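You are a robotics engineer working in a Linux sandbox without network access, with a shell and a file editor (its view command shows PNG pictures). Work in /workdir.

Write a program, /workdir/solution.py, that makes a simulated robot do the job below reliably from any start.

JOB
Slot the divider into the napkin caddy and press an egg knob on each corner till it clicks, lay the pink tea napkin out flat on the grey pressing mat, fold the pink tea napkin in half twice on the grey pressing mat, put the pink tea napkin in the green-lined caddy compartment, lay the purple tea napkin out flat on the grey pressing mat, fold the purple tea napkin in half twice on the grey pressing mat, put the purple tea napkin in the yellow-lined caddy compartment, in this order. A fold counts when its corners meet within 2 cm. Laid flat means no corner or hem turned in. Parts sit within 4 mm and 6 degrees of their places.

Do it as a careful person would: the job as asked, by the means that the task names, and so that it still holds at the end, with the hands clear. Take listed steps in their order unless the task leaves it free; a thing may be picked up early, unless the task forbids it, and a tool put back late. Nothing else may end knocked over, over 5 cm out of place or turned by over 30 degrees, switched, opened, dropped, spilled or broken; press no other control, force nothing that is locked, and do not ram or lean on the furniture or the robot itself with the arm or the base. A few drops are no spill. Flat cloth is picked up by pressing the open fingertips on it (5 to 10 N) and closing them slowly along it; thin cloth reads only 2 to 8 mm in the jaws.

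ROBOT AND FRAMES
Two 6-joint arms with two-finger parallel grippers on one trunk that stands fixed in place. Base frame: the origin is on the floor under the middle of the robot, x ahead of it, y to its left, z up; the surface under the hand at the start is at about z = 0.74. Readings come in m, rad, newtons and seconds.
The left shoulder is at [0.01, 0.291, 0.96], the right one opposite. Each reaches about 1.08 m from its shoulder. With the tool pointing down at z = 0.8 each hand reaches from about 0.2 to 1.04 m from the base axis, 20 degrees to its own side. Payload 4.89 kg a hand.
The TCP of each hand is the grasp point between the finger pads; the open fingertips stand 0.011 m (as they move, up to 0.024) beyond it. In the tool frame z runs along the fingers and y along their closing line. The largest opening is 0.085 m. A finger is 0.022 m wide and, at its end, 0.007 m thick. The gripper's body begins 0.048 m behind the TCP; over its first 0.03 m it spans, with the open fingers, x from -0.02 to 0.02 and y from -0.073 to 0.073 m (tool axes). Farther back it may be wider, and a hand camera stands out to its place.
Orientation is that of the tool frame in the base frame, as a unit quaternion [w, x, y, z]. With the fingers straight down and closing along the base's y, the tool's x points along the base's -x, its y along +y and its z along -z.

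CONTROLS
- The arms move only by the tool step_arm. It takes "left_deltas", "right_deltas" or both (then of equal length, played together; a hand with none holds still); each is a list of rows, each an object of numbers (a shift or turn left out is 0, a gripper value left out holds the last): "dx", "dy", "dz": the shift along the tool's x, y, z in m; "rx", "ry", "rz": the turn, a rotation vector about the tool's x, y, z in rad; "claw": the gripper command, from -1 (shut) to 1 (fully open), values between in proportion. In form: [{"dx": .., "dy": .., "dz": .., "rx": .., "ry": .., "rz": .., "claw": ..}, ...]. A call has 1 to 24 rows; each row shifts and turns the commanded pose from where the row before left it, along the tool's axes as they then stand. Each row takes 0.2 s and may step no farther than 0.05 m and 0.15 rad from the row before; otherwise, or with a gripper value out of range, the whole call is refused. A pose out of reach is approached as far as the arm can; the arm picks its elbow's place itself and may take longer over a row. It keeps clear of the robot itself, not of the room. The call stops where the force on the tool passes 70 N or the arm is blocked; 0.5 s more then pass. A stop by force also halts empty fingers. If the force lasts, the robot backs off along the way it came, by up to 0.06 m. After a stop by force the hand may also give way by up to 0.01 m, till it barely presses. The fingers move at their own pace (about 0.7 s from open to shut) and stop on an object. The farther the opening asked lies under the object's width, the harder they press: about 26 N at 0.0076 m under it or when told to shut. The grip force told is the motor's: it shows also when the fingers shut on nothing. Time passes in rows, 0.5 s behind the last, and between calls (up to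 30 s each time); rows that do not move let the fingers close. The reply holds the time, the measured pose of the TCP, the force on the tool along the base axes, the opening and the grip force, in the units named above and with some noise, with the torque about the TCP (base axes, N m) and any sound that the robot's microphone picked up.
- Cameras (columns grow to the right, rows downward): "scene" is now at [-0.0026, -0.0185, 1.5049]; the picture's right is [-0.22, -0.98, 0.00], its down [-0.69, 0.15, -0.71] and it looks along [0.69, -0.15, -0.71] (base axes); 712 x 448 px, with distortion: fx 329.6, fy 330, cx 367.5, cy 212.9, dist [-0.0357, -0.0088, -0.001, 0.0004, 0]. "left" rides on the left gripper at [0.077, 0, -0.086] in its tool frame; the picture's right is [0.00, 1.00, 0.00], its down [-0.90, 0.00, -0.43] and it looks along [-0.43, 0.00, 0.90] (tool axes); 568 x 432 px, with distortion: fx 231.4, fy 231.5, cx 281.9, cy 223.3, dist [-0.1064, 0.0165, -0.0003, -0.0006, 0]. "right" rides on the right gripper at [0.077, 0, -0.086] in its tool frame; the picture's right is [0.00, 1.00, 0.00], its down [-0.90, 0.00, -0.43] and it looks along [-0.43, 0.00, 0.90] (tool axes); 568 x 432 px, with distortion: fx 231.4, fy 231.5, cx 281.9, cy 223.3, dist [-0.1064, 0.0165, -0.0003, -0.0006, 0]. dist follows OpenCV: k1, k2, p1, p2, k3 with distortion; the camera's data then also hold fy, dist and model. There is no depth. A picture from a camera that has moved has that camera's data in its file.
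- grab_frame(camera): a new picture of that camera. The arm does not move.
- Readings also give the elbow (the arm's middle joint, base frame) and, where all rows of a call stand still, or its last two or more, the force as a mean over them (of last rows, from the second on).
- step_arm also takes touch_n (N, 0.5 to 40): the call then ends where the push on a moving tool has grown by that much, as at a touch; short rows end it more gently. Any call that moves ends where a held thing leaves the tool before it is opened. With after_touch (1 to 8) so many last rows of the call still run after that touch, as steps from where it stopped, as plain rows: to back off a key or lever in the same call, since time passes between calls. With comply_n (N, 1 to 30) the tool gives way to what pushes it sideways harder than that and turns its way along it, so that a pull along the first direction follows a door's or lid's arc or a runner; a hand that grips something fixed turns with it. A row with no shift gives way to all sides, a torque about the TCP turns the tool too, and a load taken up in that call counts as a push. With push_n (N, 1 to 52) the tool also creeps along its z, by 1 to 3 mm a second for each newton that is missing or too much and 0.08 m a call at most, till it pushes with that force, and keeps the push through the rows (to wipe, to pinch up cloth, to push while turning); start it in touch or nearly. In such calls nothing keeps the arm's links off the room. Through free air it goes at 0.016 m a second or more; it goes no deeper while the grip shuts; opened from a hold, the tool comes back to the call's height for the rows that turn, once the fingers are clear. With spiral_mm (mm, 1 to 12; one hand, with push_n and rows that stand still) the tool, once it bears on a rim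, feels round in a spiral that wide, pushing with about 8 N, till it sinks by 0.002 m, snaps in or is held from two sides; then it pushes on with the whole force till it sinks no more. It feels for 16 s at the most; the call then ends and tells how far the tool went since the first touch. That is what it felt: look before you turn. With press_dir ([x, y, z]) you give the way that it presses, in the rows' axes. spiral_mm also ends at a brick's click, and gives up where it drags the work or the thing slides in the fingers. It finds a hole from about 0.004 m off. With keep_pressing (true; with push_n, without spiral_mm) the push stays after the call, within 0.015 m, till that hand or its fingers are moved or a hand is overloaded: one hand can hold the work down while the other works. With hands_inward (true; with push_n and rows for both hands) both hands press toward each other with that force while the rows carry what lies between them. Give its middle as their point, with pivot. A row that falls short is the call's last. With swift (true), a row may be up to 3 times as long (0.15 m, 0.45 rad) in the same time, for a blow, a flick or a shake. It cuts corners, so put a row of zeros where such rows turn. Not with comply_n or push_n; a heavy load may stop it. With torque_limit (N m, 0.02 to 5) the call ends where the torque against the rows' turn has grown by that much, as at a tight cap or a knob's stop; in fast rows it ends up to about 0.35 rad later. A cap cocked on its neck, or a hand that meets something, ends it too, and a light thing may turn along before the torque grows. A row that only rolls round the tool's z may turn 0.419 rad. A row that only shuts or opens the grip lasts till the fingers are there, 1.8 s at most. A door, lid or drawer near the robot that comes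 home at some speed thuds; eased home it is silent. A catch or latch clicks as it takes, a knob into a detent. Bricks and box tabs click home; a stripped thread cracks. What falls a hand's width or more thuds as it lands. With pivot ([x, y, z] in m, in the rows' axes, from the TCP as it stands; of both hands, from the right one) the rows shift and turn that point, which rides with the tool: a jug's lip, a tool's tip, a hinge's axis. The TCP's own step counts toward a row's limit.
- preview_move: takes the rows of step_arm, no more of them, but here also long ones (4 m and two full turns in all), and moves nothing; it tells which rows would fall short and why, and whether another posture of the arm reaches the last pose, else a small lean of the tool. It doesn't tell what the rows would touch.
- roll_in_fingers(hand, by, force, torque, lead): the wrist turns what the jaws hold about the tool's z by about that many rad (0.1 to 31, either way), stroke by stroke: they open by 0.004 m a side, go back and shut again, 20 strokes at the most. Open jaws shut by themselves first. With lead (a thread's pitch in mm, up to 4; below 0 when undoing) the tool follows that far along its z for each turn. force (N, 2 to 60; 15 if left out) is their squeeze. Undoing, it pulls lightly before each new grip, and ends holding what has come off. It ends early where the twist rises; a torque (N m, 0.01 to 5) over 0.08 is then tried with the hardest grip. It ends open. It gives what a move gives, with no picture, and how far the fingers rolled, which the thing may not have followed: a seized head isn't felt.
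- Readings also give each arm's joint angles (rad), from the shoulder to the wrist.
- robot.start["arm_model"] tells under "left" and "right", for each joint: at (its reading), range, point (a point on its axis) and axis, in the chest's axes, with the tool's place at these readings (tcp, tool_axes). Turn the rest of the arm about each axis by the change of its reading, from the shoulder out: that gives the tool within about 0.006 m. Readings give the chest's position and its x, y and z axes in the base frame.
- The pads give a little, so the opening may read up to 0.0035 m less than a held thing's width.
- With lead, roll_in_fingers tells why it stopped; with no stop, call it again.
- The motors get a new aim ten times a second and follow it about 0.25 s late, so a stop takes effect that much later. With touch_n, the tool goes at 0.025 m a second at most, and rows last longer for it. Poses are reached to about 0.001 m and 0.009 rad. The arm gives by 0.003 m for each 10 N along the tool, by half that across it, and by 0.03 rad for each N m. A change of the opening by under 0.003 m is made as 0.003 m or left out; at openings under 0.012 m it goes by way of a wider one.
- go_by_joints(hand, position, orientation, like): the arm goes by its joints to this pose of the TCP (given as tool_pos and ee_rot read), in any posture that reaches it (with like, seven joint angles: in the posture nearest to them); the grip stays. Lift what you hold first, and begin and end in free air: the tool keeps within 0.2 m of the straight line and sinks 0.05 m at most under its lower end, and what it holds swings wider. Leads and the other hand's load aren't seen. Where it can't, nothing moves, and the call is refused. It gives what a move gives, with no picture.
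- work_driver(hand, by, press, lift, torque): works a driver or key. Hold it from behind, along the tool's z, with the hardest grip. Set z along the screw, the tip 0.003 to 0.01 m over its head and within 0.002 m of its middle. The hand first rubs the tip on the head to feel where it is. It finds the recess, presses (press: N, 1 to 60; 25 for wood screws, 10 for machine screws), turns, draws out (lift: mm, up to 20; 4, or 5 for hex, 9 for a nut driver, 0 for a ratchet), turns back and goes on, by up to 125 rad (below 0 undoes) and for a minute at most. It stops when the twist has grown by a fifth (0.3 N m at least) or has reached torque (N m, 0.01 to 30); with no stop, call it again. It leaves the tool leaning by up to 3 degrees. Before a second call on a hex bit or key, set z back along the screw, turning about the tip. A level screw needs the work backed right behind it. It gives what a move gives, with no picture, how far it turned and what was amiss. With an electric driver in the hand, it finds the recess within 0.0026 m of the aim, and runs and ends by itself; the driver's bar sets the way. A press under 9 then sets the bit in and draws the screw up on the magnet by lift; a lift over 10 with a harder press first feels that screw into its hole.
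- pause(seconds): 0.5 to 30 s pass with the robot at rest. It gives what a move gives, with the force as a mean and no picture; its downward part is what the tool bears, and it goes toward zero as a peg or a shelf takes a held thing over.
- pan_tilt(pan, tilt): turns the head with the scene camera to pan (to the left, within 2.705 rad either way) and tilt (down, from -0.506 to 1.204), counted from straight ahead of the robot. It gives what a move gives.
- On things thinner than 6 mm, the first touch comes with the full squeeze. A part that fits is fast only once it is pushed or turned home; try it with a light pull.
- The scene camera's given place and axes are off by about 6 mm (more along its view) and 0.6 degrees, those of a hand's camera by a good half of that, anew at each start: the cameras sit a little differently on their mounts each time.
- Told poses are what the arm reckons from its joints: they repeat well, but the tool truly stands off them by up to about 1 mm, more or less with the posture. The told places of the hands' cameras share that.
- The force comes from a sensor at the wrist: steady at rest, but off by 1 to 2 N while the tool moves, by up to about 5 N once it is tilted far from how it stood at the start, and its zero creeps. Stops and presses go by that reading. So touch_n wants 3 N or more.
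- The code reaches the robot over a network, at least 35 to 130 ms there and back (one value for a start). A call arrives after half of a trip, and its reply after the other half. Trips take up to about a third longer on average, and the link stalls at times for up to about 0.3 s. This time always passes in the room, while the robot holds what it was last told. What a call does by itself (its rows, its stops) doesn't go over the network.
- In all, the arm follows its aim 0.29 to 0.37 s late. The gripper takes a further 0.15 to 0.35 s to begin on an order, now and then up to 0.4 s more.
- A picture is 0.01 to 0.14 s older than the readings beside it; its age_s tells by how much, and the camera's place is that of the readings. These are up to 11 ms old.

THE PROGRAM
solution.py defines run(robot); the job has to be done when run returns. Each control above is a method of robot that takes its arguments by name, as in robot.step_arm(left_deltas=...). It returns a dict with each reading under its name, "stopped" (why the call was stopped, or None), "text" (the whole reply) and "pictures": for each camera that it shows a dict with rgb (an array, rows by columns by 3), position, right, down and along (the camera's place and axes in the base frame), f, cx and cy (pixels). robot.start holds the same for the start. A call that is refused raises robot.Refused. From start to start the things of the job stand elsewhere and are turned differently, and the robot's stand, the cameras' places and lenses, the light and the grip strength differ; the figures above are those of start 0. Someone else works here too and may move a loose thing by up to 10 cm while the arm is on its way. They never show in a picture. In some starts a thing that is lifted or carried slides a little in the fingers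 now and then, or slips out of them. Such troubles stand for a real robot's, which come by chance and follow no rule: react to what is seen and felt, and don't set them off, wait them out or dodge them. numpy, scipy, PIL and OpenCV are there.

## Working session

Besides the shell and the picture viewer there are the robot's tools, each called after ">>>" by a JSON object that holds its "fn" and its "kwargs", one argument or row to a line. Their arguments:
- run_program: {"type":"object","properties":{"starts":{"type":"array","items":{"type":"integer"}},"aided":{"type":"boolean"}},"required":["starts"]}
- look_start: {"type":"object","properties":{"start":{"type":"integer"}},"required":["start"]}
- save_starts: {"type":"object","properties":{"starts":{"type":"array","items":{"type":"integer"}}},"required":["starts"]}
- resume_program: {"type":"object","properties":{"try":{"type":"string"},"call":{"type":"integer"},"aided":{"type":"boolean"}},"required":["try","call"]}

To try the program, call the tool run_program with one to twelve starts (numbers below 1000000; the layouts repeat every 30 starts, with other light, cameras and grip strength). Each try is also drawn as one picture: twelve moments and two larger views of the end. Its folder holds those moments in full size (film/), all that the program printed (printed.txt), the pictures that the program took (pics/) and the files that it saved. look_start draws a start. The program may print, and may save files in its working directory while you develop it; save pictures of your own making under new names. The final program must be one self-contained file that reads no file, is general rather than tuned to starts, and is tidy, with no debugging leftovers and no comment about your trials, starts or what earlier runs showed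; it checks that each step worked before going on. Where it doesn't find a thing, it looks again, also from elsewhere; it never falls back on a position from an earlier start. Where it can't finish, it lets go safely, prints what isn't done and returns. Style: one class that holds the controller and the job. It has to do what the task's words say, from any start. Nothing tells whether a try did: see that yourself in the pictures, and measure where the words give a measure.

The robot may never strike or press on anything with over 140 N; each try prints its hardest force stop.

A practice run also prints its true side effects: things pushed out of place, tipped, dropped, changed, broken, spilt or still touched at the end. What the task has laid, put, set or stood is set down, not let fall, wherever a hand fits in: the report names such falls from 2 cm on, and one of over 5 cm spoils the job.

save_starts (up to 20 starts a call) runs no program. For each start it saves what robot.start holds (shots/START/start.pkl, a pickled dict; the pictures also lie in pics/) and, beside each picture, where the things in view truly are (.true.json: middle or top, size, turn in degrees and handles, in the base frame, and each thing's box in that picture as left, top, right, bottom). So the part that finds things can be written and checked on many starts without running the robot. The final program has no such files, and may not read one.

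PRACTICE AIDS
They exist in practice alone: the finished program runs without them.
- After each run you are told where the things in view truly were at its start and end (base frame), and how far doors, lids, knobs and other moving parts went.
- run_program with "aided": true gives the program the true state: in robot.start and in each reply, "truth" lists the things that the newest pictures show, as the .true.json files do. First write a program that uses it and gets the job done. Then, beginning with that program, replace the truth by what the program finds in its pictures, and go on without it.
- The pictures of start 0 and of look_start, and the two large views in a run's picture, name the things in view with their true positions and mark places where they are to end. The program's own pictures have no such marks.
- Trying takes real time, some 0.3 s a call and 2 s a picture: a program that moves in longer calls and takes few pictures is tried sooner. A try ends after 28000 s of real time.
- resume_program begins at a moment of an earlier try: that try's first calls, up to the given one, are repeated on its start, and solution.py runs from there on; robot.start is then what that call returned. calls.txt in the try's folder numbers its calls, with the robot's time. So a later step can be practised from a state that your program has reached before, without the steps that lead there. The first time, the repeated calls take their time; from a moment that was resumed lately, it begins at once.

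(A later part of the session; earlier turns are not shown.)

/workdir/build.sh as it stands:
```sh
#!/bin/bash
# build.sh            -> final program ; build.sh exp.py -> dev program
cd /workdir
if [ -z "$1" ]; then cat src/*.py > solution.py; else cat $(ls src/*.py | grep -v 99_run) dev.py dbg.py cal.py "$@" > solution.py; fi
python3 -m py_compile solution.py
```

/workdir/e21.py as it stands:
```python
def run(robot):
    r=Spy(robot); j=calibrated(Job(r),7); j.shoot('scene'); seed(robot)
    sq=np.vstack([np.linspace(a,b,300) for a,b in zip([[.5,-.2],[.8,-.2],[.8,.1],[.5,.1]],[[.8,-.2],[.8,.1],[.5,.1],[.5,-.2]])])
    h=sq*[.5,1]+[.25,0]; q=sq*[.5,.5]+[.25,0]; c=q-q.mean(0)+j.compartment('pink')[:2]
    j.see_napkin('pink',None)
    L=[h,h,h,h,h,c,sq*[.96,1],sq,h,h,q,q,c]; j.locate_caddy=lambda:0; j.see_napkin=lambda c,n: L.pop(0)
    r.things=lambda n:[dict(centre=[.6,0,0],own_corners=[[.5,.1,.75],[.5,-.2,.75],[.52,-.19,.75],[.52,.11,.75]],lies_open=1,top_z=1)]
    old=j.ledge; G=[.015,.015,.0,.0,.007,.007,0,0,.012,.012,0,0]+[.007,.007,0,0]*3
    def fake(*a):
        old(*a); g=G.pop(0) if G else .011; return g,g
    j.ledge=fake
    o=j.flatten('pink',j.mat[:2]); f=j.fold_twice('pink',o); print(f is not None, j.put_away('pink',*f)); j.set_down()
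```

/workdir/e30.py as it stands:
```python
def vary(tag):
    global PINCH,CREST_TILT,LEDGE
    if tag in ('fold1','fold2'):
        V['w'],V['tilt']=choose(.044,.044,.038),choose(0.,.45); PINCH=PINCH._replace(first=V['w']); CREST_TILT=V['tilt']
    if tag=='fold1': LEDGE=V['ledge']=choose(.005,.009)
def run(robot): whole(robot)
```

```bash
cd /workdir && cat src/50_cloth.py src/60_flatten.py
```

```text
    # ------------------------------------------------------- seeing napkins

    @staticmethod
    def dyed(view, colour, glare=True):
        """Where a map shows a napkin's colour, which pales where the picture is overexposed."""
        (tint, warmth), light = np.moveaxis(view["chroma"], -1, 0), view["rgb"].max(axis=-1)
        pale = glare & (light > max(0.88 * np.percentile(light * view["seen"], 99), 180))
        cloth = (tint > np.where(pale, -0.08, 0.19)) & (light > 45) & view["seen"]
        return cloth & ((tint - warmth > 0.33) == (colour == "purple"))

    def napkin_patch(self, view, colour):
        """The part of a map that a napkin covers, or None."""
        sure = self.dyed(view, colour, glare=False) & self.inside(view, self.table, -0.025)
        patches = self.blobs(view, self.dyed(view, colour) & self.inside(view, self.table, -0.005), 0.002, 0.003)
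        return max(patches, key=lambda patch: sure[patch].sum(), default=None)

    def napkin_outline(self, picture, colour):
        """A napkin's outline in a picture, anticlockwise, and whether all of it is in view; or None."""
        view = self.table_view(picture, cell=0.004)
        sure = self.dyed(view, colour, glare=False) & self.inside(view, self.table, -0.01)
        patches = self.blobs(view, sure, 0.003, 0.012)
        if not patches:
            return None
        view = self.overhead(picture, view["xy"][patches[0]].mean(axis=0), 0.33, MAT_Z, 0.001)
        patch = self.napkin_patch(view, colour)
        if patch is None:
            return None
        patch = patch.astype(np.uint8)
        contour = cv2.findContours(patch, cv2.RETR_EXTERNAL, cv2.CHAIN_APPROX_NONE)[0][0][::-1, 0]
        whole = view["seen"][cv2.dilate(patch, np.ones((7, 7), np.uint8)) > 0].all()
        return view["xy"][contour[:, 1], contour[:, 0]], whole

    def see_napkin(self, colour, near):
        """A napkin's whole outline from above."""
        def guesses():
            yield near
            for picture in self.views_of_table():
                found = self.napkin_outline(picture, colour)
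                yield found and self.box(found[0])[0]

        for guess in guesses():
            for height in () if guess is None else (0.42, 0.5, 0.58):
                hand = "left" if guess[1] > -0.05 else "right"
                self.park([other for other in HANDS if other != hand])
                found = self.napkin_outline(self.look(hand, guess, height, self.outward(hand, guess)), colour)
                if found is None:
                    break
                guess = self.napkin_place = self.box(found[0])[0]
                if found[1]:
                    return found[0]
        raise self.Stuck(f"the {colour} napkin was not found")

    def vertices(self, outline):
        """Indices of the outline's points at which its convex hull bends."""
        kept = list(np.sort(cv2.convexHull(outline.astype(np.float32), returnPoints=False)[:, 0]))
        while len(kept) > 3:
            points = outline[kept]
            before, chords = np.roll(points, 1, axis=0), np.roll(points, -1, axis=0) - np.roll(points, 1, axis=0)
            bulges = [abs((point - start) @ self.across(self.unit(chord)))
                      for point, start, chord in zip(points, before, chords)]
            if min(bulges) > 0.007:
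                break
            del kept[int(np.argmin(bulges))]
        return kept

    def inner_angle(self, outline, index):
        """The outline's angle at a point, between its courses a little way off on either side."""
        near, far = (np.take(outline, index + np.array([steps, -steps]), axis=0, mode="wrap") for steps in (10, 45))
        ahead, back = far - near
        return (self.bearing(back) - self.bearing(ahead)) % (2 * np.pi)

    def brim(self, outline, point, normal):
        """The point, moved along a normal to the outline's outermost place across a finger's width."""
        offsets = outline - point
        near = offsets[(np.abs(offsets @ self.across(normal)) < 0.011) & (np.abs(offsets @ normal) < 0.025)]
        return point + normal * (np.percentile(near @ normal, 80) if len(near) else 0.0)

    @staticmethod
    def best_path(gain):
        """The way down a table's rows, a column aside at most from row to row, that gathers the most; with its mean."""
        totals = [gain[0]]
        for row in gain[1:]:
            padded = np.pad(totals[-1] - 0.1, 1, constant_values=-1e3)
            totals.append(row + np.max([padded[:-2], totals[-1], padded[2:]], axis=0))
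        path = [int(totals[-1].argmax())]
        for total in totals[-2::-1]:
            first = max(path[-1] - 1, 0)
            path.append(first + int(total[first:path[-1] + 2].argmax()))
        return np.array(path[::-1]), totals[-1].max() / len(gain)

    def ledge(self, picture, colour, corner, along, inward, length=0.09):
        """How far the uppermost hem lies inside a folded napkin's brim, at the start and at the end of a stretch
        beside a corner. The innermost line of stitches tells it; NaN if none shows."""
        runs, offsets = np.arange(0.025, 0.025 + length, 0.0005), np.arange(-0.025, 0.055, 0.0005)
        points = corner + runs[:, None, None] * along + offsets[:, None] * inward
        rgb, seen = self.sample(picture, np.insert(points, 2, self.floor(corner) + 0.003, axis=-1))
        rgb = cv2.GaussianBlur(rgb, (0, 0), 0.6, sigmaY=4.0)[::4]
        cloth = self.dyed(dict(rgb=rgb, chroma=self.chroma(picture, rgb), seen=seen[::4]), colour)
        brim = np.argmax(cloth & np.roll(cloth, -4, axis=1), axis=1)
        light = np.log(rgb.sum(axis=-1) + 12)
        near, far = (np.array([np.roll(light, k, axis=1), np.roll(light, -k, axis=1)]) - light for k in (3, 6))
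        sharp = (4 * near.mean(axis=0) - far.mean(axis=0)) / 3
        grain = np.median(np.abs(sharp[cloth])) if cloth.any() else 1.0
        gain = np.clip(np.minimum(near.min(axis=0), sharp) / max(2.5 * grain, 0.004), 0, 1) * cloth
        gain[:, -6:] = 0
        gaps, outer = np.full(len(gain), np.nan), brim + 3
        while True:
            path, strength = self.best_path(np.where(np.arange(len(offsets)) > outer[:, None] + 4, gain, 0.0))
            if strength < 0.42:
                return np.median(gaps[:15]), np.median(gaps[-12:])
            outer = np.maximum(path, outer)
            gaps = offsets[outer] - STITCH - offsets[brim]

    def peek(self, places, height, yaw):
        """Close pictures of a place for each hand named."""
        self.park([hand for hand in HANDS if hand not in places])
        self.travel({hand: self.viewpoint(hand, place, height, yaw) for hand, place in places.items()}, JAW, 0.86)
        return [self.shoot(hand) for hand in places]

    # ----------------------------------------------------- handling napkins

    def tipped(self, place, z, yaw, lean=0.0, roll=0.0):
        """The pose with the shut fingertips at a place."""
        pose = self.posed(place, z, yaw, lean, roll)
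        pose[:3] -= self.rotation(yaw, lean, roll).apply([0, 0, TIP])
        return pose

    def reaching(self, hand, place, z, yaw, lean=0.0, roll=0.0):
        """The same, tipped outward as far as reach needs."""
        way = self.heading(self.outward(hand, place) - yaw)
        for tilt in np.arange(0.0, 0.9, 0.04):
            pose = self.tipped(place, z, yaw, *([lean, roll] + tilt * way))
            if self.reachable(hand, pose):
                return pose
        return self.within_reach(hand, self.tipped(place, z, yaw, lean, roll))

    def fingertips(self, pose):
        return pose[:3] + self.rotation(*pose[3:]).apply([0, 0, TIP])

    def floor(self, place):
        if np.all(self.offsets_in(self.caddy, place) < CADDY_HALF):
            return LINING_Z
        return MAT_Z if self.on_mat(place) else TABLE_Z

    def has_room(self, place):
        """Whether fingers can work at a place, which is on the table and away from the caddy's walls."""
        off = self.offsets_in(self.caddy, place)
        in_compartment = np.all(np.abs(off - [COMPARTMENT, 0.0]) < 0.068)
        return place[0] > self.near_edge() + 0.02 and (in_compartment or np.any(off - CADDY_HALF > 0.03))

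    def near_edge(self):
        return self.table[:, 0].min()

    def holding(self, hand):
        return self.opening(hand) > 0.0006 and self.reading[hand + "_gripper_force"] > 1.0

    def stroke_poses(self, grips, stroke, width, rise=0.0):
        """The hands' poses at one opening of a stroke; a grip is (point, normal, yaw, lean)."""
        drawn_back = TIP - OPEN_TIP + FINGER_LINK * (np.cos(np.arcsin(JAW / 2 / FINGER_LINK - FINGER_INSET))
                                                     - np.cos(np.arcsin(width / 2 / FINGER_LINK - FINGER_INSET)))
        slope = stroke.step / (max(width, 0.016) + FINGER_THICK)
        rise += abs(slope) * (width + FINGER_THICK) / 2 - drawn_back
        poses = {}
        for hand, (point, normal, yaw, lean) in grips.items():
            place = point if stroke.anchor is None else point + (stroke.anchor + width / 2) * normal
            roll = -slope * np.sign(self.across(self.heading(yaw)) @ normal)
            poses[hand] = self.tipped(place, self.floor(point) + FINGER_HALF * abs(np.sin(lean)) + rise, yaw, lean, roll)
        return poses

    def can_take(self, poses):
        return self.apart(poses) and all(map(self.reachable, poses, poses.values()))

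    def can_stroke(self, grips, stroke):
        return all(self.has_room(grip[0]) for grip in grips.values()) and \
            all(self.can_take(self.stroke_poses(grips, stroke, width, rise))
                for width, rise in ((stroke.first, 0.04), (stroke.last, -0.005)))

    def lone_grip(self, point, normal, stroke):
        """A grip for one hand that can make a stroke there, as upright as may be; or None.
        Without a normal the jaws close across the arm's plane."""
        for lean in (0.0, 0.15, 0.3, 0.45, 0.6):
            for hand in HANDS if point[1] > -0.05 else HANDS[::-1]:
                plane = self.outward(hand, point)
                way = self.across(self.heading(plane)) if normal is None else normal
                grips = {hand: (point, way, plane + self.wrap(self.bearing(way) + np.pi / 2 - plane, np.pi), lean)}
                if self.can_stroke(grips, stroke):
                    return grips
        return None

    def pair_grips(self, points, normal, stroke, track=None, choices=LEANS):
        """Grips for the left and the right hand at two points, with the cameras outboard where the wrists allow
        it, and leaning as room and reach need, there and on the track from their middle; None if there are none."""
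        along = self.wrap(self.bearing(points[1] - points[0]) + np.pi / 2)
        holds = {}
        for hand, point in zip(HANDS, points):
            yaw = along - SIDE[hand] * np.pi / 2
            inboard = abs(yaw - self.outward(hand, point)) > 2.85
            holds[hand] = (point, yaw + inboard * SIDE[hand] * np.pi, 1 - 2 * inboard)
        for leans in choices:
            grips = {hand: (point, normal, yaw, sign * lean)
                     for (hand, (point, yaw, sign)), lean in zip(holds.items(), leans)}
            middle, hold = self.hold(grips, stroke)
            if self.can_stroke(grips, stroke) and (track is None or self.can_carry(hold, track(middle))):
                return grips
        return None

    def reach_poses(self, poses, jaws=None, **options):
        return self.move({hand: [pose] for hand, pose in poses.items()}, jaws, **options)

    def bear_down(self, grips, stroke):
        """Bring the fingertips down where a stroke begins, till they press; False if they did not get there."""
        self.park([hand for hand in HANDS if hand not in grips])
        if not self.travel(self.stroke_poses(grips, stroke, stroke.first, 0.07), stroke.first, 0.84):
            return False
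        self.reach_poses(self.stroke_poses(grips, stroke, stroke.first, 0.002), step=0.018)
        return self.reach_poses({hand: self.pose[hand] for hand in grips}, rest=2, push_n=stroke.force)

    def rise(self, hands, height):
        """Lift the hands out of a push."""
        self.reach_poses({hand: self.shifted(hand, height) for hand in hands}, step=0.012, rest=1)
        for hand in hands:
            self.resync(hand)

    def work_jaws(self, grips, stroke):
        """Press the fingertips on the cloth and slowly open or shut them along it."""
        if self.bear_down(grips, stroke):
            last = max(stroke.last, LEAST_OPENING)
            widths = [*np.linspace(stroke.first, last, int(abs(last - stroke.first) / 0.004) + 1), stroke.last]
            if stroke.anchor is None:
                self.move({hand: [self.pose[hand]] * len(widths[1:]) for hand in grips}, widths[1:], push_n=stroke.force)
            else:
                self.plough(grips, stroke, widths)
            for _ in range(2):
                if not stroke.last and any(self.reading[hand + "_gripper_force"] < 2 for hand in grips):
                    self.set_jaws(grips, 0.0)
        self.rise(grips, 0.018)

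    def plough(self, grips, stroke, widths):
        """Take the jaws through openings while the hands shift so that the inner fingers stay in their places."""
        stages = [self.stroke_poses(grips, stroke, width, 0.0 if width else 0.001) for width in widths]
        paths = {}
        for hand in grips:
            path = self.pose[hand] + [poses[hand] - stages[0][hand] for poses in stages]
            paths[hand] = np.stack([(path[:-1] + path[1:]) / 2, path[1:]], axis=1).reshape(-1, 6)
        self.move(paths, np.repeat(widths[1:], 2), rest=0 if stroke.last else 3)

    def take(self, grips, stroke):
        """Pick up cloth; True if every hand got some, else they let go again."""
        self.work_jaws(grips, stroke)
        caught = all(map(self.holding, grips))
        if not caught:
            self.release(grips)
        return caught

    def nudge(self, grips, shifts):
        """Press lightly on the uppermost layer with shut fingers and slide it."""
        if grips is None:
            return
        if self.bear_down(grips, NUDGE):
            slid = {hand: self.pose[hand] + [*shift, 0, 0, 0, 0] for hand, shift in zip(grips, shifts)}
            self.reach_poses(slid, step=0.003, rest=1)
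        self.rise(grips, 0.018)

    def hold(self, grips, stroke):
        """The middle between the shut fingertips, and each hand's offset from it and attitude."""
        poses = self.stroke_poses(grips, stroke._replace(step=0.0), 0.0)
        middle = np.mean([self.fingertips(pose)[:2] for pose in poses.values()], axis=0)
        return middle, {hand: (self.fingertips(pose)[:2] - middle, pose[3:]) for hand, pose in poses.items()}

    def held_poses(self, hold, x, y, rise, turn, *tilt):
        """The hands' poses with the hold's middle at a place over the mat, turned, and tipped toward x and y."""
        poses = {}
        for hand, (offset, (yaw, *slant)) in hold.items():
            slant = slant + self.placed(np.array([0, 0, -yaw - turn]), tilt or (0.0, 0.0))
            poses[hand] = self.reaching(hand, self.placed(np.array([x, y, turn]), offset), MAT_Z + rise, yaw + turn, *slant)
        return poses

    def can_carry(self, hold, track):
        stages = np.array([[poses[hand] for hand in hold] for poses in (self.held_poses(hold, *point) for point in track)])
        stages = np.concatenate(np.linspace(stages[:-1], stages[1:], 4))
        return all(self.apart(dict(zip(hold, poses))) for poses in stages)

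    def carry(self, hold, track, step=0.045):
        """Take a hold through waypoints for as long as a hand has cloth; True if every hand still has."""
        stages = [self.held_poses(hold, *point) for point in track]
        while stages and any(map(self.holding, hold)):
            if self.move({hand: [poses[hand] for poses in stages] for hand in hold}, step=step, rest=1):
                break
            gaps = [sum(np.linalg.norm(poses[hand][:3] - self.pose[hand][:3]) for hand in hold) for poses in stages]
            self.reach_poses(stages[int(np.argmin(gaps))], step=step)
            stages = stages[int(np.argmin(gaps)) + 1:]
        return all(map(self.holding, hold))

    def drag_track(self, middle, turn, length, x, y, tilt=0.0):
        """Waypoints that lift cloth of some length till it hangs free, let it down in front of the table and
        draw it over the table's edge, which irons out what trails, to a place on the mat."""
        front, rise = self.near_edge() - (0.05 if length < NAPKIN else 0.07), min(0.3 * length, 0.075)
        halfway = 0.6 * middle + 0.4 * np.array([front, y])
        return [(*middle, 0.04, 0.0), (*halfway, length + 0.03, turn / 2), (front, y, length + 0.02, turn),
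                (front, y, rise, turn), (x - 0.12, y, rise, turn), (x - 0.02, y, 0.025, turn, -tilt, 0.0),
                (x, y, 0.009, turn, -tilt, 0.0)]

    def drag(self, grips, stroke, track):
        """Take the napkin and lay it down along a track; True if no hand missed or lost it."""
        if not self.take(grips, stroke):
            return False
        middle, hold = self.hold(grips, stroke)
        track = track(middle)
        kept = self.carry(hold, track[:4]) and self.carry(hold, track[4:], 0.035)
        if not kept:
            self.carry(hold, self.drag_track(middle, track[-1][3], NAPKIN, self.mat[0] + 0.15, track[-1][1])[4:])
        self.release(hold)
        return kept

    def release(self, hands, width=0.015):
        """Open a little and draw the fingers off the cloth along their length."""
        self.set_jaws(hands, width)
        back = {hand: self.pose[hand] - np.append(self.aim[hand][1].apply([0, 0, 0.04]), [0, 0, 0]) for hand in hands}
        self.reach_poses({hand: self.within_reach(hand, pose) for hand, pose in back.items()}, step=0.02)

    # ----------------------------------------------------------- flattening

    @staticmethod
    def spread(outline):
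        """The outline's area as a share of the whole napkin's."""
        return cv2.contourArea(outline.astype(np.float32)) / NAPKIN ** 2

    def quadrangle(self, outline):
        """The four points, anticlockwise, at which the outline's sides would meet."""
        centre, half, bearing = self.box(outline)
        boxed = self.placed(np.array([*centre, bearing]), half * SQUARE[::-1])
        corners = []
        for index, corner in enumerate(boxed):
            lines = []
            for neighbour, other in (boxed[[index - 1, index - 3]], boxed[[index - 3, index - 1]]):
                along, inward = ((outline - corner) @ self.unit(point - corner) for point in (neighbour, other))
                side = outline[(along > 0.035) & (along < 0.11) & (inward < 0.05)]
                if len(side) < 20:
                    return boxed
                line = cv2.fitLine(side.astype(np.float32), cv2.DIST_L1, 0, 1e-4, 1e-3)[:, 0]
                lines.append(np.append(self.across(line[:2]), self.across(line[:2]) @ line[2:]))
            corners.append(np.linalg.lstsq(np.array(lines)[:, :2], np.array(lines)[:, 2], rcond=None)[0])
        return np.array(corners)

    def flaws(self, outline):
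        """Where the brim of a spread napkin falls short of its square, as (depth, point, normal), the worst first."""
        corners, flaws, worst = self.quadrangle(outline), [], []
        ways = [self.unit(corners[k + 1] - corners[k] + corners[k - 2] - corners[k - 1]) for k in (0, 1)]
        for axes in (np.array(ways), np.array(ways[::-1])):
            along, aside = np.linalg.solve(axes.T, outline.T)
            stations = np.linspace(*np.percentile(aside, [12, 88]) + [0.014, -0.014], 24)
            threads = [along[np.abs(aside - station) < 0.003] for station in stations]
            ends = np.array([(-thread.min(), thread.max()) for thread in threads])
            short = np.percentile(ends, 75, axis=0) - ends + 0.003 * np.array([-1, 1]) * axes[0, 0]
            for station, end, index in zip(stations, ends, short.argmax(axis=1)):
                sign = 2 * index - 1
                flaws.append((NAPKIN - end.sum(), [sign * end[index], station] @ axes, sign * axes[0]))
        for corner in corners:
            diagonal = self.unit(corner - corners.mean(axis=0))
            depth = np.min((corner - outline) @ diagonal)
            (worst if depth > 0.012 else flaws).append((depth, corner - depth * diagonal, diagonal))
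        for flaw in sorted(flaws, key=lambda flaw: -flaw[0]):
            if flaw[0] > 0.007 and all(np.linalg.norm(flaw[1] - other[1]) > 0.045 for other in worst):
                worst.append(flaw)
        return sorted(worst, key=lambda flaw: -flaw[0])

    def comb(self, depth, point, normal):
        """Pin the cloth with one finger and wipe outward with the other, which turns a hem or corner out."""
        depth = min(depth, 0.028)
        stroke = Stroke(LEAST_OPENING, 2 * depth + 0.028, -depth - 0.026, -0.0005, 7.0)
        grips = self.lone_grip(point, normal, stroke)
        if grips:
            self.work_jaws(grips, stroke)

    def hem_runs(self, outline):
        """Fairly straight stretches of the outline as (worth, start, end, whole). A whole hem is long and has
        square corners; else those at a square corner or at the tail, which hung lowest, are the best."""
        kept, runs = self.vertices(outline), []
        for skip in (1, 2, 3):
            for ends in zip(kept, np.roll(kept, -skip)):
                start, end = outline[list(ends)]
                length, normal = np.linalg.norm(end - start), -self.across(self.unit(end - start))
                if not 0.085 < length < 0.32:
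                    continue
                offsets = (np.roll(outline, -ends[0], axis=0)[:(ends[1] - ends[0]) % len(outline)] - start) @ normal
                hollow, bulge = -np.percentile(offsets, 20), offsets.max()
                squares = sum(abs(self.inner_angle(outline, index) - np.pi / 2) < 0.4 for index in ends)
                at_tail = min(start[0], end[0]) < outline[:, 0].min() + 0.025
                crooked = 2 * max(hollow, 0) + bulge
                likely = squares == 2 or (squares and self.spread(outline) > 0.4)
                if likely and length > 0.24 and hollow < 0.014 and bulge < 0.01 + 0.011 * squares:
                    just_held = normal[0] > 0.8
                    runs.append((0.0 if just_held else 0.3 + length + 0.05 * squares - crooked, start, end, True))
                elif bulge < 0.012 and (normal[0] < -0.4 or at_tail):
                    worth = min(length, 0.17) + 0.05 * at_tail - 0.08 * normal[0] + 0.03 * squares - crooked
                    runs.append((worth, start, end, False))
        return runs

    def hem_plans(self, outline, stroke, flaws=()):
        """Two-handed ways to lay the napkin anew, the most promising first, as (grips, stroke, track). A plough takes
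        all that lies at the brim, a pinch farther in only the uppermost layer. Flaws are ironed out best by trailing."""
        plans, depth = [], 0.04 * (stroke.anchor is None)
        flawed = self.unit(sum((flaw[0] * flaw[2] for flaw in flaws), np.zeros(2)))
        for worth, start, end, whole in self.hem_runs(outline):
            along = self.unit(end - start)
            normal, inset = -self.across(along), np.clip((np.linalg.norm(end - start) - 0.09) / 3, 0.013, 0.022)
            first, second = (self.brim(outline, point, normal) - depth * normal
                             for point in (start + inset * along, end - inset * along))
            for points, facing, cost in (((second, first), 0.0, 0.0), ((first, second), np.pi, 0.04 * whole)):
                turn = self.wrap(facing - self.bearing(normal))
                length, ahead = (NAPKIN - 0.02, 0.105) if whole else (0.39, 0.14)
                track = partial(self.drag_track, turn=turn, length=length, x=self.mat[0] + ahead, y=self.mat[1])
                if abs(turn) < 1.85:
                    plans.append((worth - cost - 0.01 * max(turn, 0) - 0.035 * flawed @ normal, points, normal, track))
        for _, points, normal, track in sorted(plans, key=lambda plan: -plan[0]):
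            grips = self.pair_grips(points, normal, stroke, track)
            if grips:
                yield grips, stroke, track

    def lone_plans(self, point, normal, stroke):
        """The way to lay the napkin with one hand that takes it at a point, if one can."""
        grips = self.lone_grip(point, normal, stroke)
        for hand in grips or ():
            y = self.mat[1] + np.clip(SIDE[hand] * 0.1 - self.mat[1], -0.06, 0.06)
            yield grips, stroke, partial(self.drag_track, turn=0.0, length=0.39, x=self.mat[0] + 0.19, y=y)

    def tip_plans(self, outline, laid):
        """One-handed ways, beside the outline's tips: the tail first if it was laid, else the farthest out."""
        def worth(index):
            stands_out = np.linalg.norm(outline[index] - outline.mean(axis=0))
            return -outline[index, 0] if laid else stands_out - 0.03 * self.inner_angle(outline, index)

        for index in sorted(self.vertices(outline), key=worth, reverse=True):
            for way in (1, -1):
                behind, point, ahead = np.take(outline, index + 35 * way + np.array([-15, 0, 15]), axis=0, mode="wrap")
                normal = -self.across(self.unit(ahead - behind))
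                yield from self.lone_plans(self.brim(outline, point, normal), normal, HEAP_PLOUGH)

    def heap_plans(self, outline):
        """One-handed ways that need no room at the brim: a pinch well inside the outline."""
        contour = outline.astype(np.float32)
        spots = np.linspace(outline.mean(axis=0), outline[::40], 4, endpoint=False).reshape(-1, 2)
        for spot in sorted(spots, key=lambda spot: -cv2.pointPolygonTest(contour, spot.tolist(), True)):
            yield from self.lone_plans(spot, None, PINCH)

    def lay_plans(self, outline, stalls, flaws):
        """All ways to lay the napkin anew, the best first; they change with the number of lays that gained nothing."""
        centre = outline.mean(axis=0)
        if self.floor(centre) == LINING_Z:
            return self.heap_plans(outline)
        laid = self.on_mat(centre)
        stroke = (HEM_PLOUGH, HEM_PLOUGH, PINCH, HEM_PLOUGH, None)[stalls] if laid else None
        return chain(self.hem_plans(outline, stroke, flaws) if stroke else (),
                     self.tip_plans(outline, laid), self.heap_plans(outline))

    def flatten(self, colour, near=None):
        """Lay the napkin out again and again, each time by the best hem that shows, and comb out what stays
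        turned in; returns its flat outline. One that was handled before is near a known place and may be doubled."""
        best, stalls = (0.0, 0) if near is None else (1.0, 1)
        missed, combed, combings = [], 0, 0
        for _ in range(32):
            outline = self.see_napkin(colour, near)
            near, spread, flaws = outline.mean(axis=0), self.spread(outline), []
            if spread > 0.88 and self.on_mat(outline):
                flaws = self.flaws(outline)
                allowed = 0.007 if not combed else 0.010 if combings < 6 else 0.012
                if spread > 0.95 and all(flaw[0] < allowed for flaw in flaws):
                    return outline
                deep = [flaw[0] for flaw in flaws if flaw[0] > 0.012]
                if combed < 3 and spread > 0.94 and len(deep) < 4 and max(deep, default=0) < 0.045:
                    for flaw in flaws[:4]:
                        self.comb(*flaw)
                    combed, combings = combed + 1, combings + 1
                    continue
            if not missed:
                stalls = 0 if spread > min(best + 0.05, 0.85) else min(stalls + 1, 4)
            self.park()
            for grips, stroke, track in self.lay_plans(outline, stalls, flaws):
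                place = np.mean([grip[0] for grip in grips.values()], axis=0)
                if sum(np.linalg.norm(place - other) < 0.025 for other in missed) < 2:
                    break
            else:
                break
            if self.drag(grips, stroke, track):
                near, missed, combed = self.mat[:2], [], 0
                best = max(best, spread) if len(grips) > 1 else 0.0
            else:
                missed.append(place)
        raise self.Stuck(f"the {colour} napkin does not lie flat")
```

```bash
cd /workdir && cat src/70_fold.py src/99_run.py; cat dev.py dbg.py
```

```text
    # -------------------------------------------------------------- folding

    def corners_of(self, outline):
        """The outline's corners as [[near left, near right], [far left, far right]]."""
        corners = self.quadrangle(outline)
        first = int(np.argmin(corners[:, 0] + np.roll(corners, -1, axis=0)[:, 0]))
        return np.roll(corners, -first, axis=0)[[[0, 1], [3, 2]]]

    def is_folded(self, outline, times):
        """Whether an outline has the shape of the napkin folded in half so many times."""
        excess = 2 * self.box(outline)[1] - NAPKIN / np.array([times, 2])
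        return np.all(np.abs(excess - 0.004) < 0.028) and abs(self.spread(outline) * 2 ** times - 1.02) < 0.17

    def fold(self, ends, choices):
        """Pinch both ends of a fold line, lift the halves off the mat and lay them down one on the other,
        the crest ahead. Returns the hand that had the first end, or None if a hand missed or lost the cloth."""
        x = np.clip(0.64, self.mat[0] - 0.02, self.mat[0] + 0.13)
        for hand, points in zip(HANDS, (ends, ends[::-1])):
            turn = self.wrap(np.pi / 2 - self.bearing(points[0] - points[1]))
            track = partial(self.drag_track, turn=turn, length=NAPKIN / 2, x=x, y=self.mat[1], tilt=CREST_TILT)
            grips = self.pair_grips(points, self.across(self.unit(points[0] - points[1])), PINCH, track, choices)
            if grips and abs(turn) < 2.0:
                self.park()
                return hand if self.drag(grips, PINCH, track) else None
        return None

    def fold_first(self, outline):
        """Fold the near half onto the far one, a little short of it."""
        near, far = self.corners_of(outline)
        outward = self.unit(near[0] + far[0] - near[1] - far[1])
        points = []
        for hand, start, end in zip(HANDS, near, far):
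            half = (NAPKIN + np.linalg.norm(end - start)) / 4
            middle = start + (half - LEDGE / 2 - 0.001) * self.unit(end - start)
            points.append(self.brim(outline, middle, SIDE[hand] * outward) - 0.016 * SIDE[hand] * outward)
        return self.fold(points, LEANS)

    def hem_gaps(self, colour, near, ahead, height):
        """How far the halved napkin's upper layer lies inside the lower one: behind and beside its left and its right
        corner, and midway."""
        inward = np.outer([-1, 1], self.across(ahead))
        pictures = self.peek(dict(zip(HANDS, near + 0.035 * inward + 0.015 * ahead)), height, self.bearing(ahead))
        sights = list(zip(pictures, near, inward))
        behind, midway = np.transpose([self.ledge(picture, colour, corner, way, ahead, 0.125)
                                       for picture, corner, way in sights])
        beside = np.array([self.ledge(picture, colour, corner, ahead, way)[0] for picture, corner, way in sights])
        return behind, beside, midway.mean()

    def square_up(self, colour, outline):
        """Slide the halved napkin's upper layer till its corners lie just short of the lower ones and a ledge to
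        pinch shows midway; True if the corners meet."""
        near, far = self.corners_of(outline)
        ahead = self.across(self.unit(near[1] - near[0]))
        left, apart = self.across(ahead), np.inf
        for attempt in range(6):
            behind, beside, midway = self.hem_gaps(colour, near, ahead, 0.16 - 0.012 * (attempt % 2))
            if np.isnan(behind).any():
                continue
            beside = np.nan_to_num(beside)
            overshoot = np.clip(2 * (far - near) @ ahead - NAPKIN, 0.0, 0.02) * (behind < 0.002) * (attempt == 0)
            back, aside = LEDGE - behind + overshoot, beside[0] - beside[1]
            apart = np.hypot(behind, np.maximum(beside, abs(aside))).max()
            if attempt < 3 and (np.abs(back).max() > 0.004 or abs(aside) > 0.004):
                points = near + (np.maximum(behind, 0)[:, None] + 0.028) * ahead + np.outer([-0.025, 0.025], left)
                grips = self.pair_grips(points - aside / 2 * left, ahead, NUDGE)
                self.nudge(grips, 1.1 * (np.outer(back, ahead) + aside * left))
            elif attempt < 5 and midway < MIDDLE_LEDGE - 0.003:
                point = self.brim(outline, near.mean(axis=0), -ahead) + 0.022 * ahead
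                self.nudge(self.lone_grip(point, ahead, NUDGE), [1.1 * (MIDDLE_LEDGE - midway) * ahead])
            else:
                break
        return apart < 0.018

    def fold_second(self, outline):
        """Fold the halved napkin across, with one pinch on the ledge of its lower layer and one at its spine."""
        near, far = self.corners_of(outline)
        ahead = self.across(self.unit(near[1] - near[0]))
        hem = self.brim(outline, near.mean(axis=0), -ahead)
        spine = self.brim(outline, hem + (far.mean(axis=0) - hem) @ ahead * ahead, ahead)
        return self.fold([spine - 0.0145 * ahead, hem + 0.0136 * ahead], [leans for leans in LEANS if min(leans) > 0.2])

    def close_corner(self, colour, outline, toward):
        """Slide the quartered napkin's top sheet onto the others at its open corner, which lies toward a direction;
        True if they meet."""
        corners = self.quadrangle(outline)
        index = int(np.argmax(corners @ toward))
        corner = corners[index]
        ways = np.array([self.unit(corners[index - step] - corner) for step in (1, 3)])
        hand, apart = "left" if corner[1] > 0.0 else "right", np.inf
        for attempt in range(4):
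            place = corner + 0.035 * ways.sum(axis=0)
            picture, = self.peek({hand: place}, 0.175, self.outward(hand, place) + 0.3 * (attempt % 2))
            gaps = np.array([self.ledge(picture, colour, corner, along, inward)[0] for inward, along in (ways, ways[::-1])])
            if np.isnan(gaps).any():
                continue
            apart, shift = np.linalg.norm(gaps), np.minimum(0.003 - gaps, 0.0) @ ways
            if np.linalg.norm(shift) < 0.006 or attempt == 3:
                break
            self.nudge(self.lone_grip(corner + (gaps + 0.024) @ ways, None, NUDGE), [shift])
        return apart < 0.018

    # -------------------------------------------------------------- stowing

    def compartment(self, colour):
        return np.append(self.placed(self.caddy, [COMPARTMENT if colour == "pink" else -COMPARTMENT, 0.0]), self.caddy[2])

    def stow(self, colour, outline):
        """Take the folded napkin by its crest and draw it over the caddy's wall into its compartment.
        Returns the angle by which that turned it, or None if the hand missed it."""
        far = self.corners_of(outline)[1]
        normal = self.across(self.unit(far[1] - far[0]))
        grips = {"right": (self.brim(outline, far.mean(axis=0), normal), normal, self.bearing(normal) + np.pi / 2, 0.0)}
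        if not self.take(grips, SPINE_PLOUGH):
            return None
        middle, hold = self.hold(grips, SPINE_PLOUGH)
        centre, inward = self.compartment(colour)[:2], self.wrap(self.caddy[2], np.pi) - np.pi / 2
        turn, end = self.wrap(inward - self.bearing(normal)), 0.082 + SPINE_PLOUGH.anchor
        descent = ((-0.135, 0.17), (-0.125, 0.13), (-0.06, 0.085), (0.03, 0.05), (end + 0.008, 0.03), (end, 0.018))
        track = [(*middle, 0.05, 0.0), (*(middle - 0.03 * normal), 0.17, 0.0)]
        track += [(*(centre + way * self.heading(inward)), rise, turn) for way, rise in descent]
        if self.carry(hold, track[:3], 0.03):
            self.carry(hold, track[3:], 0.025)
        self.release(hold)
        return turn

    # ------------------------------------------------------------- the job

    def fold_twice(self, colour, outline):
        """Fold the flat napkin into a quarter; returns its outline and the direction of its open corner, or None."""
        if not self.fold_first(outline):
            return None
        outline = self.see_napkin(colour, self.mat[:2])
        if not (self.is_folded(outline, 1) and self.on_mat(outline) and self.square_up(colour, outline)):
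            return None
        hand = self.fold_second(self.see_napkin(colour, outline.mean(axis=0)))
        if not hand:
            return None
        outline, toward = self.see_napkin(colour, outline.mean(axis=0)), np.array([-1.0, -SIDE[hand]])
        if self.is_folded(outline, 2) and self.on_mat(outline) and self.close_corner(colour, outline, toward):
            return outline, toward
        return None

    def put_away(self, colour, outline, toward):
        """Put the folded napkin in its compartment; True if it lies there, still folded."""
        for _ in range(3):
            self.locate_caddy()
            outline = self.see_napkin(colour, outline.mean(axis=0))
            if not self.is_folded(outline, 2):
                return False
            turn = self.stow(colour, outline)
            if turn is not None:
                outline = self.see_napkin(colour, self.compartment(colour)[:2])
                inside = self.offsets_in(self.compartment(colour), outline).max() < 0.098
                return inside and self.is_folded(outline, 2) and \
                    self.close_corner(colour, outline, self.placed(np.array([0, 0, turn]), toward))
        return False

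    def do_napkin(self, colour):
        """Flatten, fold and stow a napkin, beginning anew whenever a check fails."""
        near = None
        for _ in range(6):
            folded = self.fold_twice(colour, self.flatten(colour, near))
            if folded and self.put_away(colour, *folded):
                return
            near = self.napkin_place
        raise self.Stuck(f"the {colour} napkin did not stay folded")

    def set_down(self):
        """Lower whatever the hands hold onto the mat and let go of it."""
        for hand in filter(self.holding, HANDS):
            self.resync(hand)
            over = self.pose[hand].copy()
            over[:2] = self.mat[:2] + [0.0, SIDE[hand] * 0.1]
            self.travel({hand: self.within_reach(hand, over)})
            self.move({hand: [self.shifted(hand, MAT_Z - self.height(hand))]}, touch_n=4.0)
            self.let_go(hand, min(self.opening(hand) + 0.02, JAW))

    def run(self):
        steps = [("finding the mat", self.survey), ("slotting the divider", self.slot_divider),
                 ("pressing the egg knobs on", self.fit_eggs)]
        steps += [(f"flattening, folding and stowing the {colour} napkin", partial(self.do_napkin, colour))
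                  for colour in ("pink", "purple")]
        for index, (_, step) in enumerate(steps):
            try:
                step()
            except (self.Stuck, self.robot.Refused) as trouble:
                print(f"Stopped: {trouble}. Not done: {'; '.join(name for name, _ in steps[index:])}.")
                self.set_down()
                break
        else:
            print("The caddy is assembled and both napkins lie folded in their compartments.")
        self.park()

def run(robot):
    Job(robot).run()

import time
np.set_printoptions(precision=4, suppress=True, linewidth=170)
_log=open('log.txt','w')
def log(*a): print(*a,file=_log,flush=True)
class Spy:
    def __init__(s, robot):
        s.r=robot; s.start=robot.start; s.Refused=robot.Refused; s.truth=robot.start.get('truth'); s.t0=time.time(); s.quiet=False
        if 'left_tool_pos' not in s.start: s.start=robot.pause(seconds=0.5)
    def __getattr__(s, n):
        f=getattr(s.r,n)
        def g(**k):
            L=f(**k)
            if n=='grab_frame': s.truth=L.get('truth')
            if n=='step_arm' and not s.quiet:
                used=[h for h in HANDS if h+'_deltas' in k]
                extra=[l.replace('the force on the tool changed by as much as was asked','TOUCH').split('; the commanded')[0][:120] for l in L['text'].split('\n') if not l.startswith(('left_','right_','chest','head','clock','left joints allow','right joints allow'))]
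                log('  . t=%.1f/%.0f n%d'%(L['clock'],time.time()-s.t0,len(k[used[0]+'_deltas'])),*['%s %.4f %.4f %.4f f%+.1f%+.1f%+.1f o%.1f g%.0f'%(h[0],*L[h+'_tool_pos'],*L[h+'_ft_force'],1000*L[h+'_opening'],L[h+'_gripper_force']) for h in used],{a:b for a,b in k.items() if 'deltas' not in a} or '',extra or '')
            return L
        return g
    def things(s,n): return [t for t in (s.truth or []) if t['name']==n]
    def nap(s,ref=None):
        L=s.things('tea napkin')
        if ref is not None and L: L=[min(L,key=lambda t:np.linalg.norm(np.array(t['centre'][:2])-ref[:2]))]
        for n in L: log('   TRUE nap',n['centre'],n['own_corners'],n['lies_open'],n['top_z'])
        return L[0] if L else None
import pickle, zlib
_n=[0]; V={}; SALT=0; RNG=[None]; CAP=[3000]; ST=dict(colour='pink',stage='')
def seed(robot): RNG[0]=np.random.default_rng(zlib.crc32(repr(robot.start['left_tool_pos']).encode()+repr(robot.start['right_tool_pos']).encode())+SALT)
def choose(*a): return a[RNG[0].integers(len(a))]
def wrap(name):
    def deco(f):
        old=getattr(Job,name); setattr(Job,name,lambda j,*a,**k:f(j,lambda *b,**c:old(j,*b,**c),*a,**k))
    return deco
def nearest(j,c):
    L=j.robot.things('tea napkin'); return min(L,key=lambda t:np.linalg.norm(np.array(t['centre'][:2])-c[:2])) if L else None
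def dump(j,name,pic,**k): pickle.dump(dict(k,colour=ST['colour'],stage=ST['stage'],mat=j.mat,caddy=j.caddy,pic=pic,mount=j.mount,grey=j.grey,table=j.table),open(name,'wb'))
def mm(x): return np.nan_to_num(1000*np.asarray(x,float),nan=999).round().astype(int).tolist()
def corners(n):
    if not n: return ''
    C=np.array(n['own_corners']); D=np.linalg.norm(C[:,None]-C,axis=2); d=np.sort(D[np.triu_indices(4,1)])
    return 'FOUR %d %s'%(1000*d[-1],mm(C-C.mean(0))) if d[-1]<.08 else 'PAIRS %s'%mm([(C[a]-C[b])*np.sign(C[a,2]-C[b,2]+1e-6) for a in range(4) for b in range(a) if D[a,b]<.07]) if d[1]<.07 else 'Z %s'%mm(C[:,2]-MAT_Z)
@wrap('shoot')
def _(j,f,c):
    p=f(c); j.robot.last=p; return p
@wrap('see_napkin')
def _(j,f,colour,near):
    if time.time()-j.robot.t0>CAP[0]: raise j.Stuck('time')
    ST['colour']=colour; o=f(colour,near); c=j.box(o)[0]; v=j.overhead(j.robot.last,c,0.24,MAT_Z,0.0012); n=nearest(j,c); _n[0]+=1
    im=np.ascontiguousarray(np.clip(v['rgb'],0,255).astype(np.uint8)); px=lambda p:tuple(np.round((np.array(p[:2])-v['xy'][0,0])/v['cell']).astype(int).tolist())
    for p in o[j.vertices(o)]: cv2.circle(im,px(p),2,(255,255,0),-1)
    for p in n['own_corners'] if n else (): cv2.circle(im,px(p),5,(0,255,0),1)
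    ST.update(im=im,px=px,file='d%02d.png'%_n[0],text='%s %.2f/%s'%(ST['stage'],j.spread(o),n and n['lies_open'])); save()
    dump(j,'d%02d.pkl'%_n[0],j.robot.last,outline=o,nap=n)
    log('SEE',_n[0],colour,ST['stage'],'%.2f'%j.spread(o),n and n['lies_open'],'box',mm(2*j.box(o)[1]),'top',n and n['top_z'],corners(n)); return o
def save():
    im=np.ascontiguousarray(ST['im'].transpose(1,0,2)[::-1,::-1]); cv2.putText(im,ST['text'],(200,14),0,0.5,(255,255,255),1); cv2.imwrite(ST['file'],im[...,::-1])
@wrap('bear_down')
def _(j,f,grips,stroke):
    if 'im' in ST:
        for h,g in grips.items(): cv2.line(ST['im'],ST['px'](g[0]),ST['px'](g[0]-0.015*g[1]),(0,0,255) if h=='left' else (0,0,0),2)
        save()
    ok=f(grips,stroke); log('PRESS',ok,mm(stroke[:2]),{h[0]:np.round([*g[0],*g[2:]],3).tolist() for h,g in grips.items()}); return ok
@wrap('take')
def _(j,f,grips,stroke):
    ok=f(grips,stroke); log('BITE',ST['stage'],ok,len(grips),'pinch' if stroke.anchor is None else 'plough',mm(stroke.first),ST.get('bite')); return ok
@wrap('work_jaws')
def _(j,f,grips,stroke):
    f(grips,stroke); ST['bite']=[(round(1000*j.opening(h),1),round(j.reading[h+'_gripper_force'])) for h in grips]
@wrap('carry')
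def _(j,f,*a):
    ok=f(*a)
    if not ok: log('LOST')
    return ok
@wrap('flaws')
def _(j,f,o):
    r=f(o); log('FLAWS',mm([x[0] for x in r])); return r
@wrap('peek')
def _(j,f,places,height,yaw):
    P=f(places,height,yaw)
    for p,place in zip(P,places.values()):
        _n[0]+=1; n=nearest(j,place); dump(j,'c%02d.pkl'%_n[0],p,place=place,nap=n)
    log('PEEK',_n[0],ST['stage'],corners(n)); return P
@wrap('ledge')
def _(j,f,picture,colour,corner,along,inward,*a):
    r=f(picture,colour,corner,along,inward,*a); log('LEDGE',mm(r),np.round([*corner,*along,*inward],4).tolist()); return r
@wrap('nudge')
def _(j,f,grips,shifts):
    log('NUDGE',grips and len(grips),mm(shifts)); f(grips,shifts)
def staged(name,tag,before=None):
    @wrap(name)
    def _(j,f,*a):
        ST['stage']=tag
        if before: before()
        r=f(*a); log('STEP',name,r is not None if name in ('flatten','stow') else r,'t=%.0f/%.0f'%(j.reading['clock'],time.time()-j.robot.t0),V); return r
def vary(tag): pass
for name,tag in (('flatten','flat'),('fold_first','fold1'),('square_up','square'),('fold_second','fold2'),('stow','stow')): staged(name,tag,lambda tag=tag:vary(tag))
@wrap('close_corner')
def _(j,f,*a):
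    r=f(*a); log('STEP close_corner',ST['stage'],r); return r
@wrap('fit_eggs')
def _(j,f):
    f(); log('ASSEMBLED',j.reading['clock'],time.time()-j.robot.t0)
    log('CAL',repr(dict(mat=j.mat.tolist(),table=j.table.tolist(),caddy=j.caddy.tolist(),mount={k:v.tolist() for k,v in j.mount.items()},grey={k:v.tolist() for k,v in j.grey.items()})))
def whole(robot):
    r=Spy(robot); j=Job(r); seed(robot); j.run(); j.shoot('scene')
    for n in r.things('tea napkin'): log('FINAL',n['centre'],n['lies_open'],n['top_z'],corners(n))
    log('END',j.reading['clock'],time.time()-r.t0)
```

```bash
cd /workdir && sed -i "/j.see_napkin('pink',None)/d" e21.py && ./build.sh e30.py e21.py && python3 fake.py 7; grep -v '^  \. ' /tmp/log.txt | cut -c1-200 | head -70
```

```text
True True
PRESS True [44, 0] {'l': [0.54, 0.078, -1.571, 0.0], 'r': [0.54, -0.178, 1.571, 0.0]}
BITE flat True 2 pinch 44 [(2.0, 30), (2.0, 30)]
PRESS True [36, 0] {'l': [0.5, 0.078, -1.571, 0.0], 'r': [0.5, -0.178, 1.571, 0.0]}
BITE flat True 2 plough 36 [(2.0, 30), (2.0, 30)]
PRESS True [40, 0] {'r': [0.518, -0.2, 0.0, 0.0]}
BITE flat True 1 plough 40 [(2.0, 30)]
PRESS True [36, 0] {'l': [0.5, 0.078, -1.571, 0.0], 'r': [0.5, -0.178, 1.571, 0.0]}
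BITE flat True 2 plough 36 [(2.0, 30), (2.0, 30)]
PRESS True [36, 0] {'l': [0.5, 0.078, -1.571, 0.0], 'r': [0.5, -0.178, 1.571, 0.0]}
BITE flat True 2 plough 36 [(2.0, 30), (2.0, 30)]
PRESS True [44, 0] {'r': [0.798, -0.385, -0.135, 0.0]}
BITE flat True 1 pinch 44 [(2.0, 30)]
FLAWS [9, 9, 9, 9, 9, 9]
PRESS True [12, 46] {'r': [0.768, -0.186, 1.571, 0.0]}
PRESS True [12, 46] {'r': [0.768, -0.139, 1.571, 0.0]}
PRESS True [12, 46] {'r': [0.768, -0.091, 1.571, 0.0]}
PRESS True [12, 46] {'l': [0.768, -0.044, -1.571, 0.0]}
FLAWS []
STEP flatten True t=0/0 {}
PRESS True [44, 0] {'l': [0.644, 0.084, -1.571, 0.0], 'r': [0.644, -0.184, 1.571, 0.0]}
BITE fold1 True 2 pinch 44 [(2.0, 30), (2.0, 30)]
STEP fold_first left t=0/0 {'w': 0.044, 'tilt': 0.0, 'ledge': 0.009}
PEEK 2 square PAIRS [[20, 10, 0], [20, 10, 0]]
LEDGE [999, 999] [0.5, 0.1, 0.0, -1.0, 1.0, 0.0]
LEDGE [999, 999] [0.5, -0.2, -0.0, 1.0, 1.0, 0.0]
LEDGE [999, 999] [0.5, 0.1, 1.0, 0.0, 0.0, -1.0]
LEDGE [999, 999] [0.5, -0.2, 1.0, 0.0, -0.0, 1.0]
NUDGE 2 [[-7, 0], [-7, 0]]
PRESS True [0, 0] {'l': [0.543, 0.075, -1.571, 0.0], 'r': [0.543, -0.175, 1.571, 0.0]}
PEEK 4 square PAIRS [[20, 10, 0], [20, 10, 0]]
LEDGE [999, 999] [0.5, 0.1, 0.0, -1.0, 1.0, 0.0]
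LEDGE [999, 999] [0.5, -0.2, -0.0, 1.0, 1.0, 0.0]
LEDGE [999, 999] [0.5, 0.1, 1.0, 0.0, 0.0, -1.0]
LEDGE [999, 999] [0.5, -0.2, 1.0, 0.0, -0.0, 1.0]
NUDGE 1 [[4, 0]]
PRESS True [0, 0] {'l': [0.522, -0.05, -1.571, 0.0]}
PEEK 6 square PAIRS [[20, 10, 0], [20, 10, 0]]
LEDGE [999, 999] [0.5, 0.1, 0.0, -1.0, 1.0, 0.0]
LEDGE [999, 999] [0.5, -0.2, -0.0, 1.0, 1.0, 0.0]
LEDGE [999, 999] [0.5, 0.1, 1.0, 0.0, 0.0, -1.0]
LEDGE [999, 999] [0.5, -0.2, 1.0, 0.0, -0.0, 1.0]
STEP square_up True t=0/1 {'w': 0.044, 'tilt': 0.0, 'ledge': 0.009}
PRESS True [44, 0] {'l': [0.636, -0.05, -3.142, 0.27], 'r': [0.514, -0.05, 0.0, 0.27]}
BITE fold2 True 2 pinch 44 [(2.0, 30), (2.0, 30)]
STEP fold_second left t=0/1 {'w': 0.044, 'tilt': 0.45, 'ledge': 0.009}
PEEK 7 fold2 PAIRS [[20, 10, 0], [20, 10, 0]]
LEDGE [999, 999] [0.5, -0.10000000149011612, 1.0, -0.0, 0.0, 1.0]
LEDGE [999, 999] [0.5, -0.10000000149011612, 0.0, 1.0, 1.0, -0.0]
STEP close_corner fold2 True
PRESS True [50, 0] {'r': [0.65, -0.025, 1.571, 0.0]}
BITE stow True 1 plough 50 [(2.0, 30)]
STEP stow True t=0/1 {'w': 0.044, 'tilt': 0.45, 'ledge': 0.009}
PEEK 8 stow PAIRS [[20, 10, 0], [20, 10, 0]]
LEDGE [999, 999] [0.7231000065803528, -0.3102000057697296, 0.0, -1.0, 1.0, -0.0]
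LEDGE [999, 999] [0.7231000065803528, -0.3102000057697296, 1.0, -0.0, 0.0, -1.0]
STEP close_corner stow True
```

```bash
cd /workdir && ./build.sh e30.py && wc -l solution.py
```

```text
1678 solution.py
```

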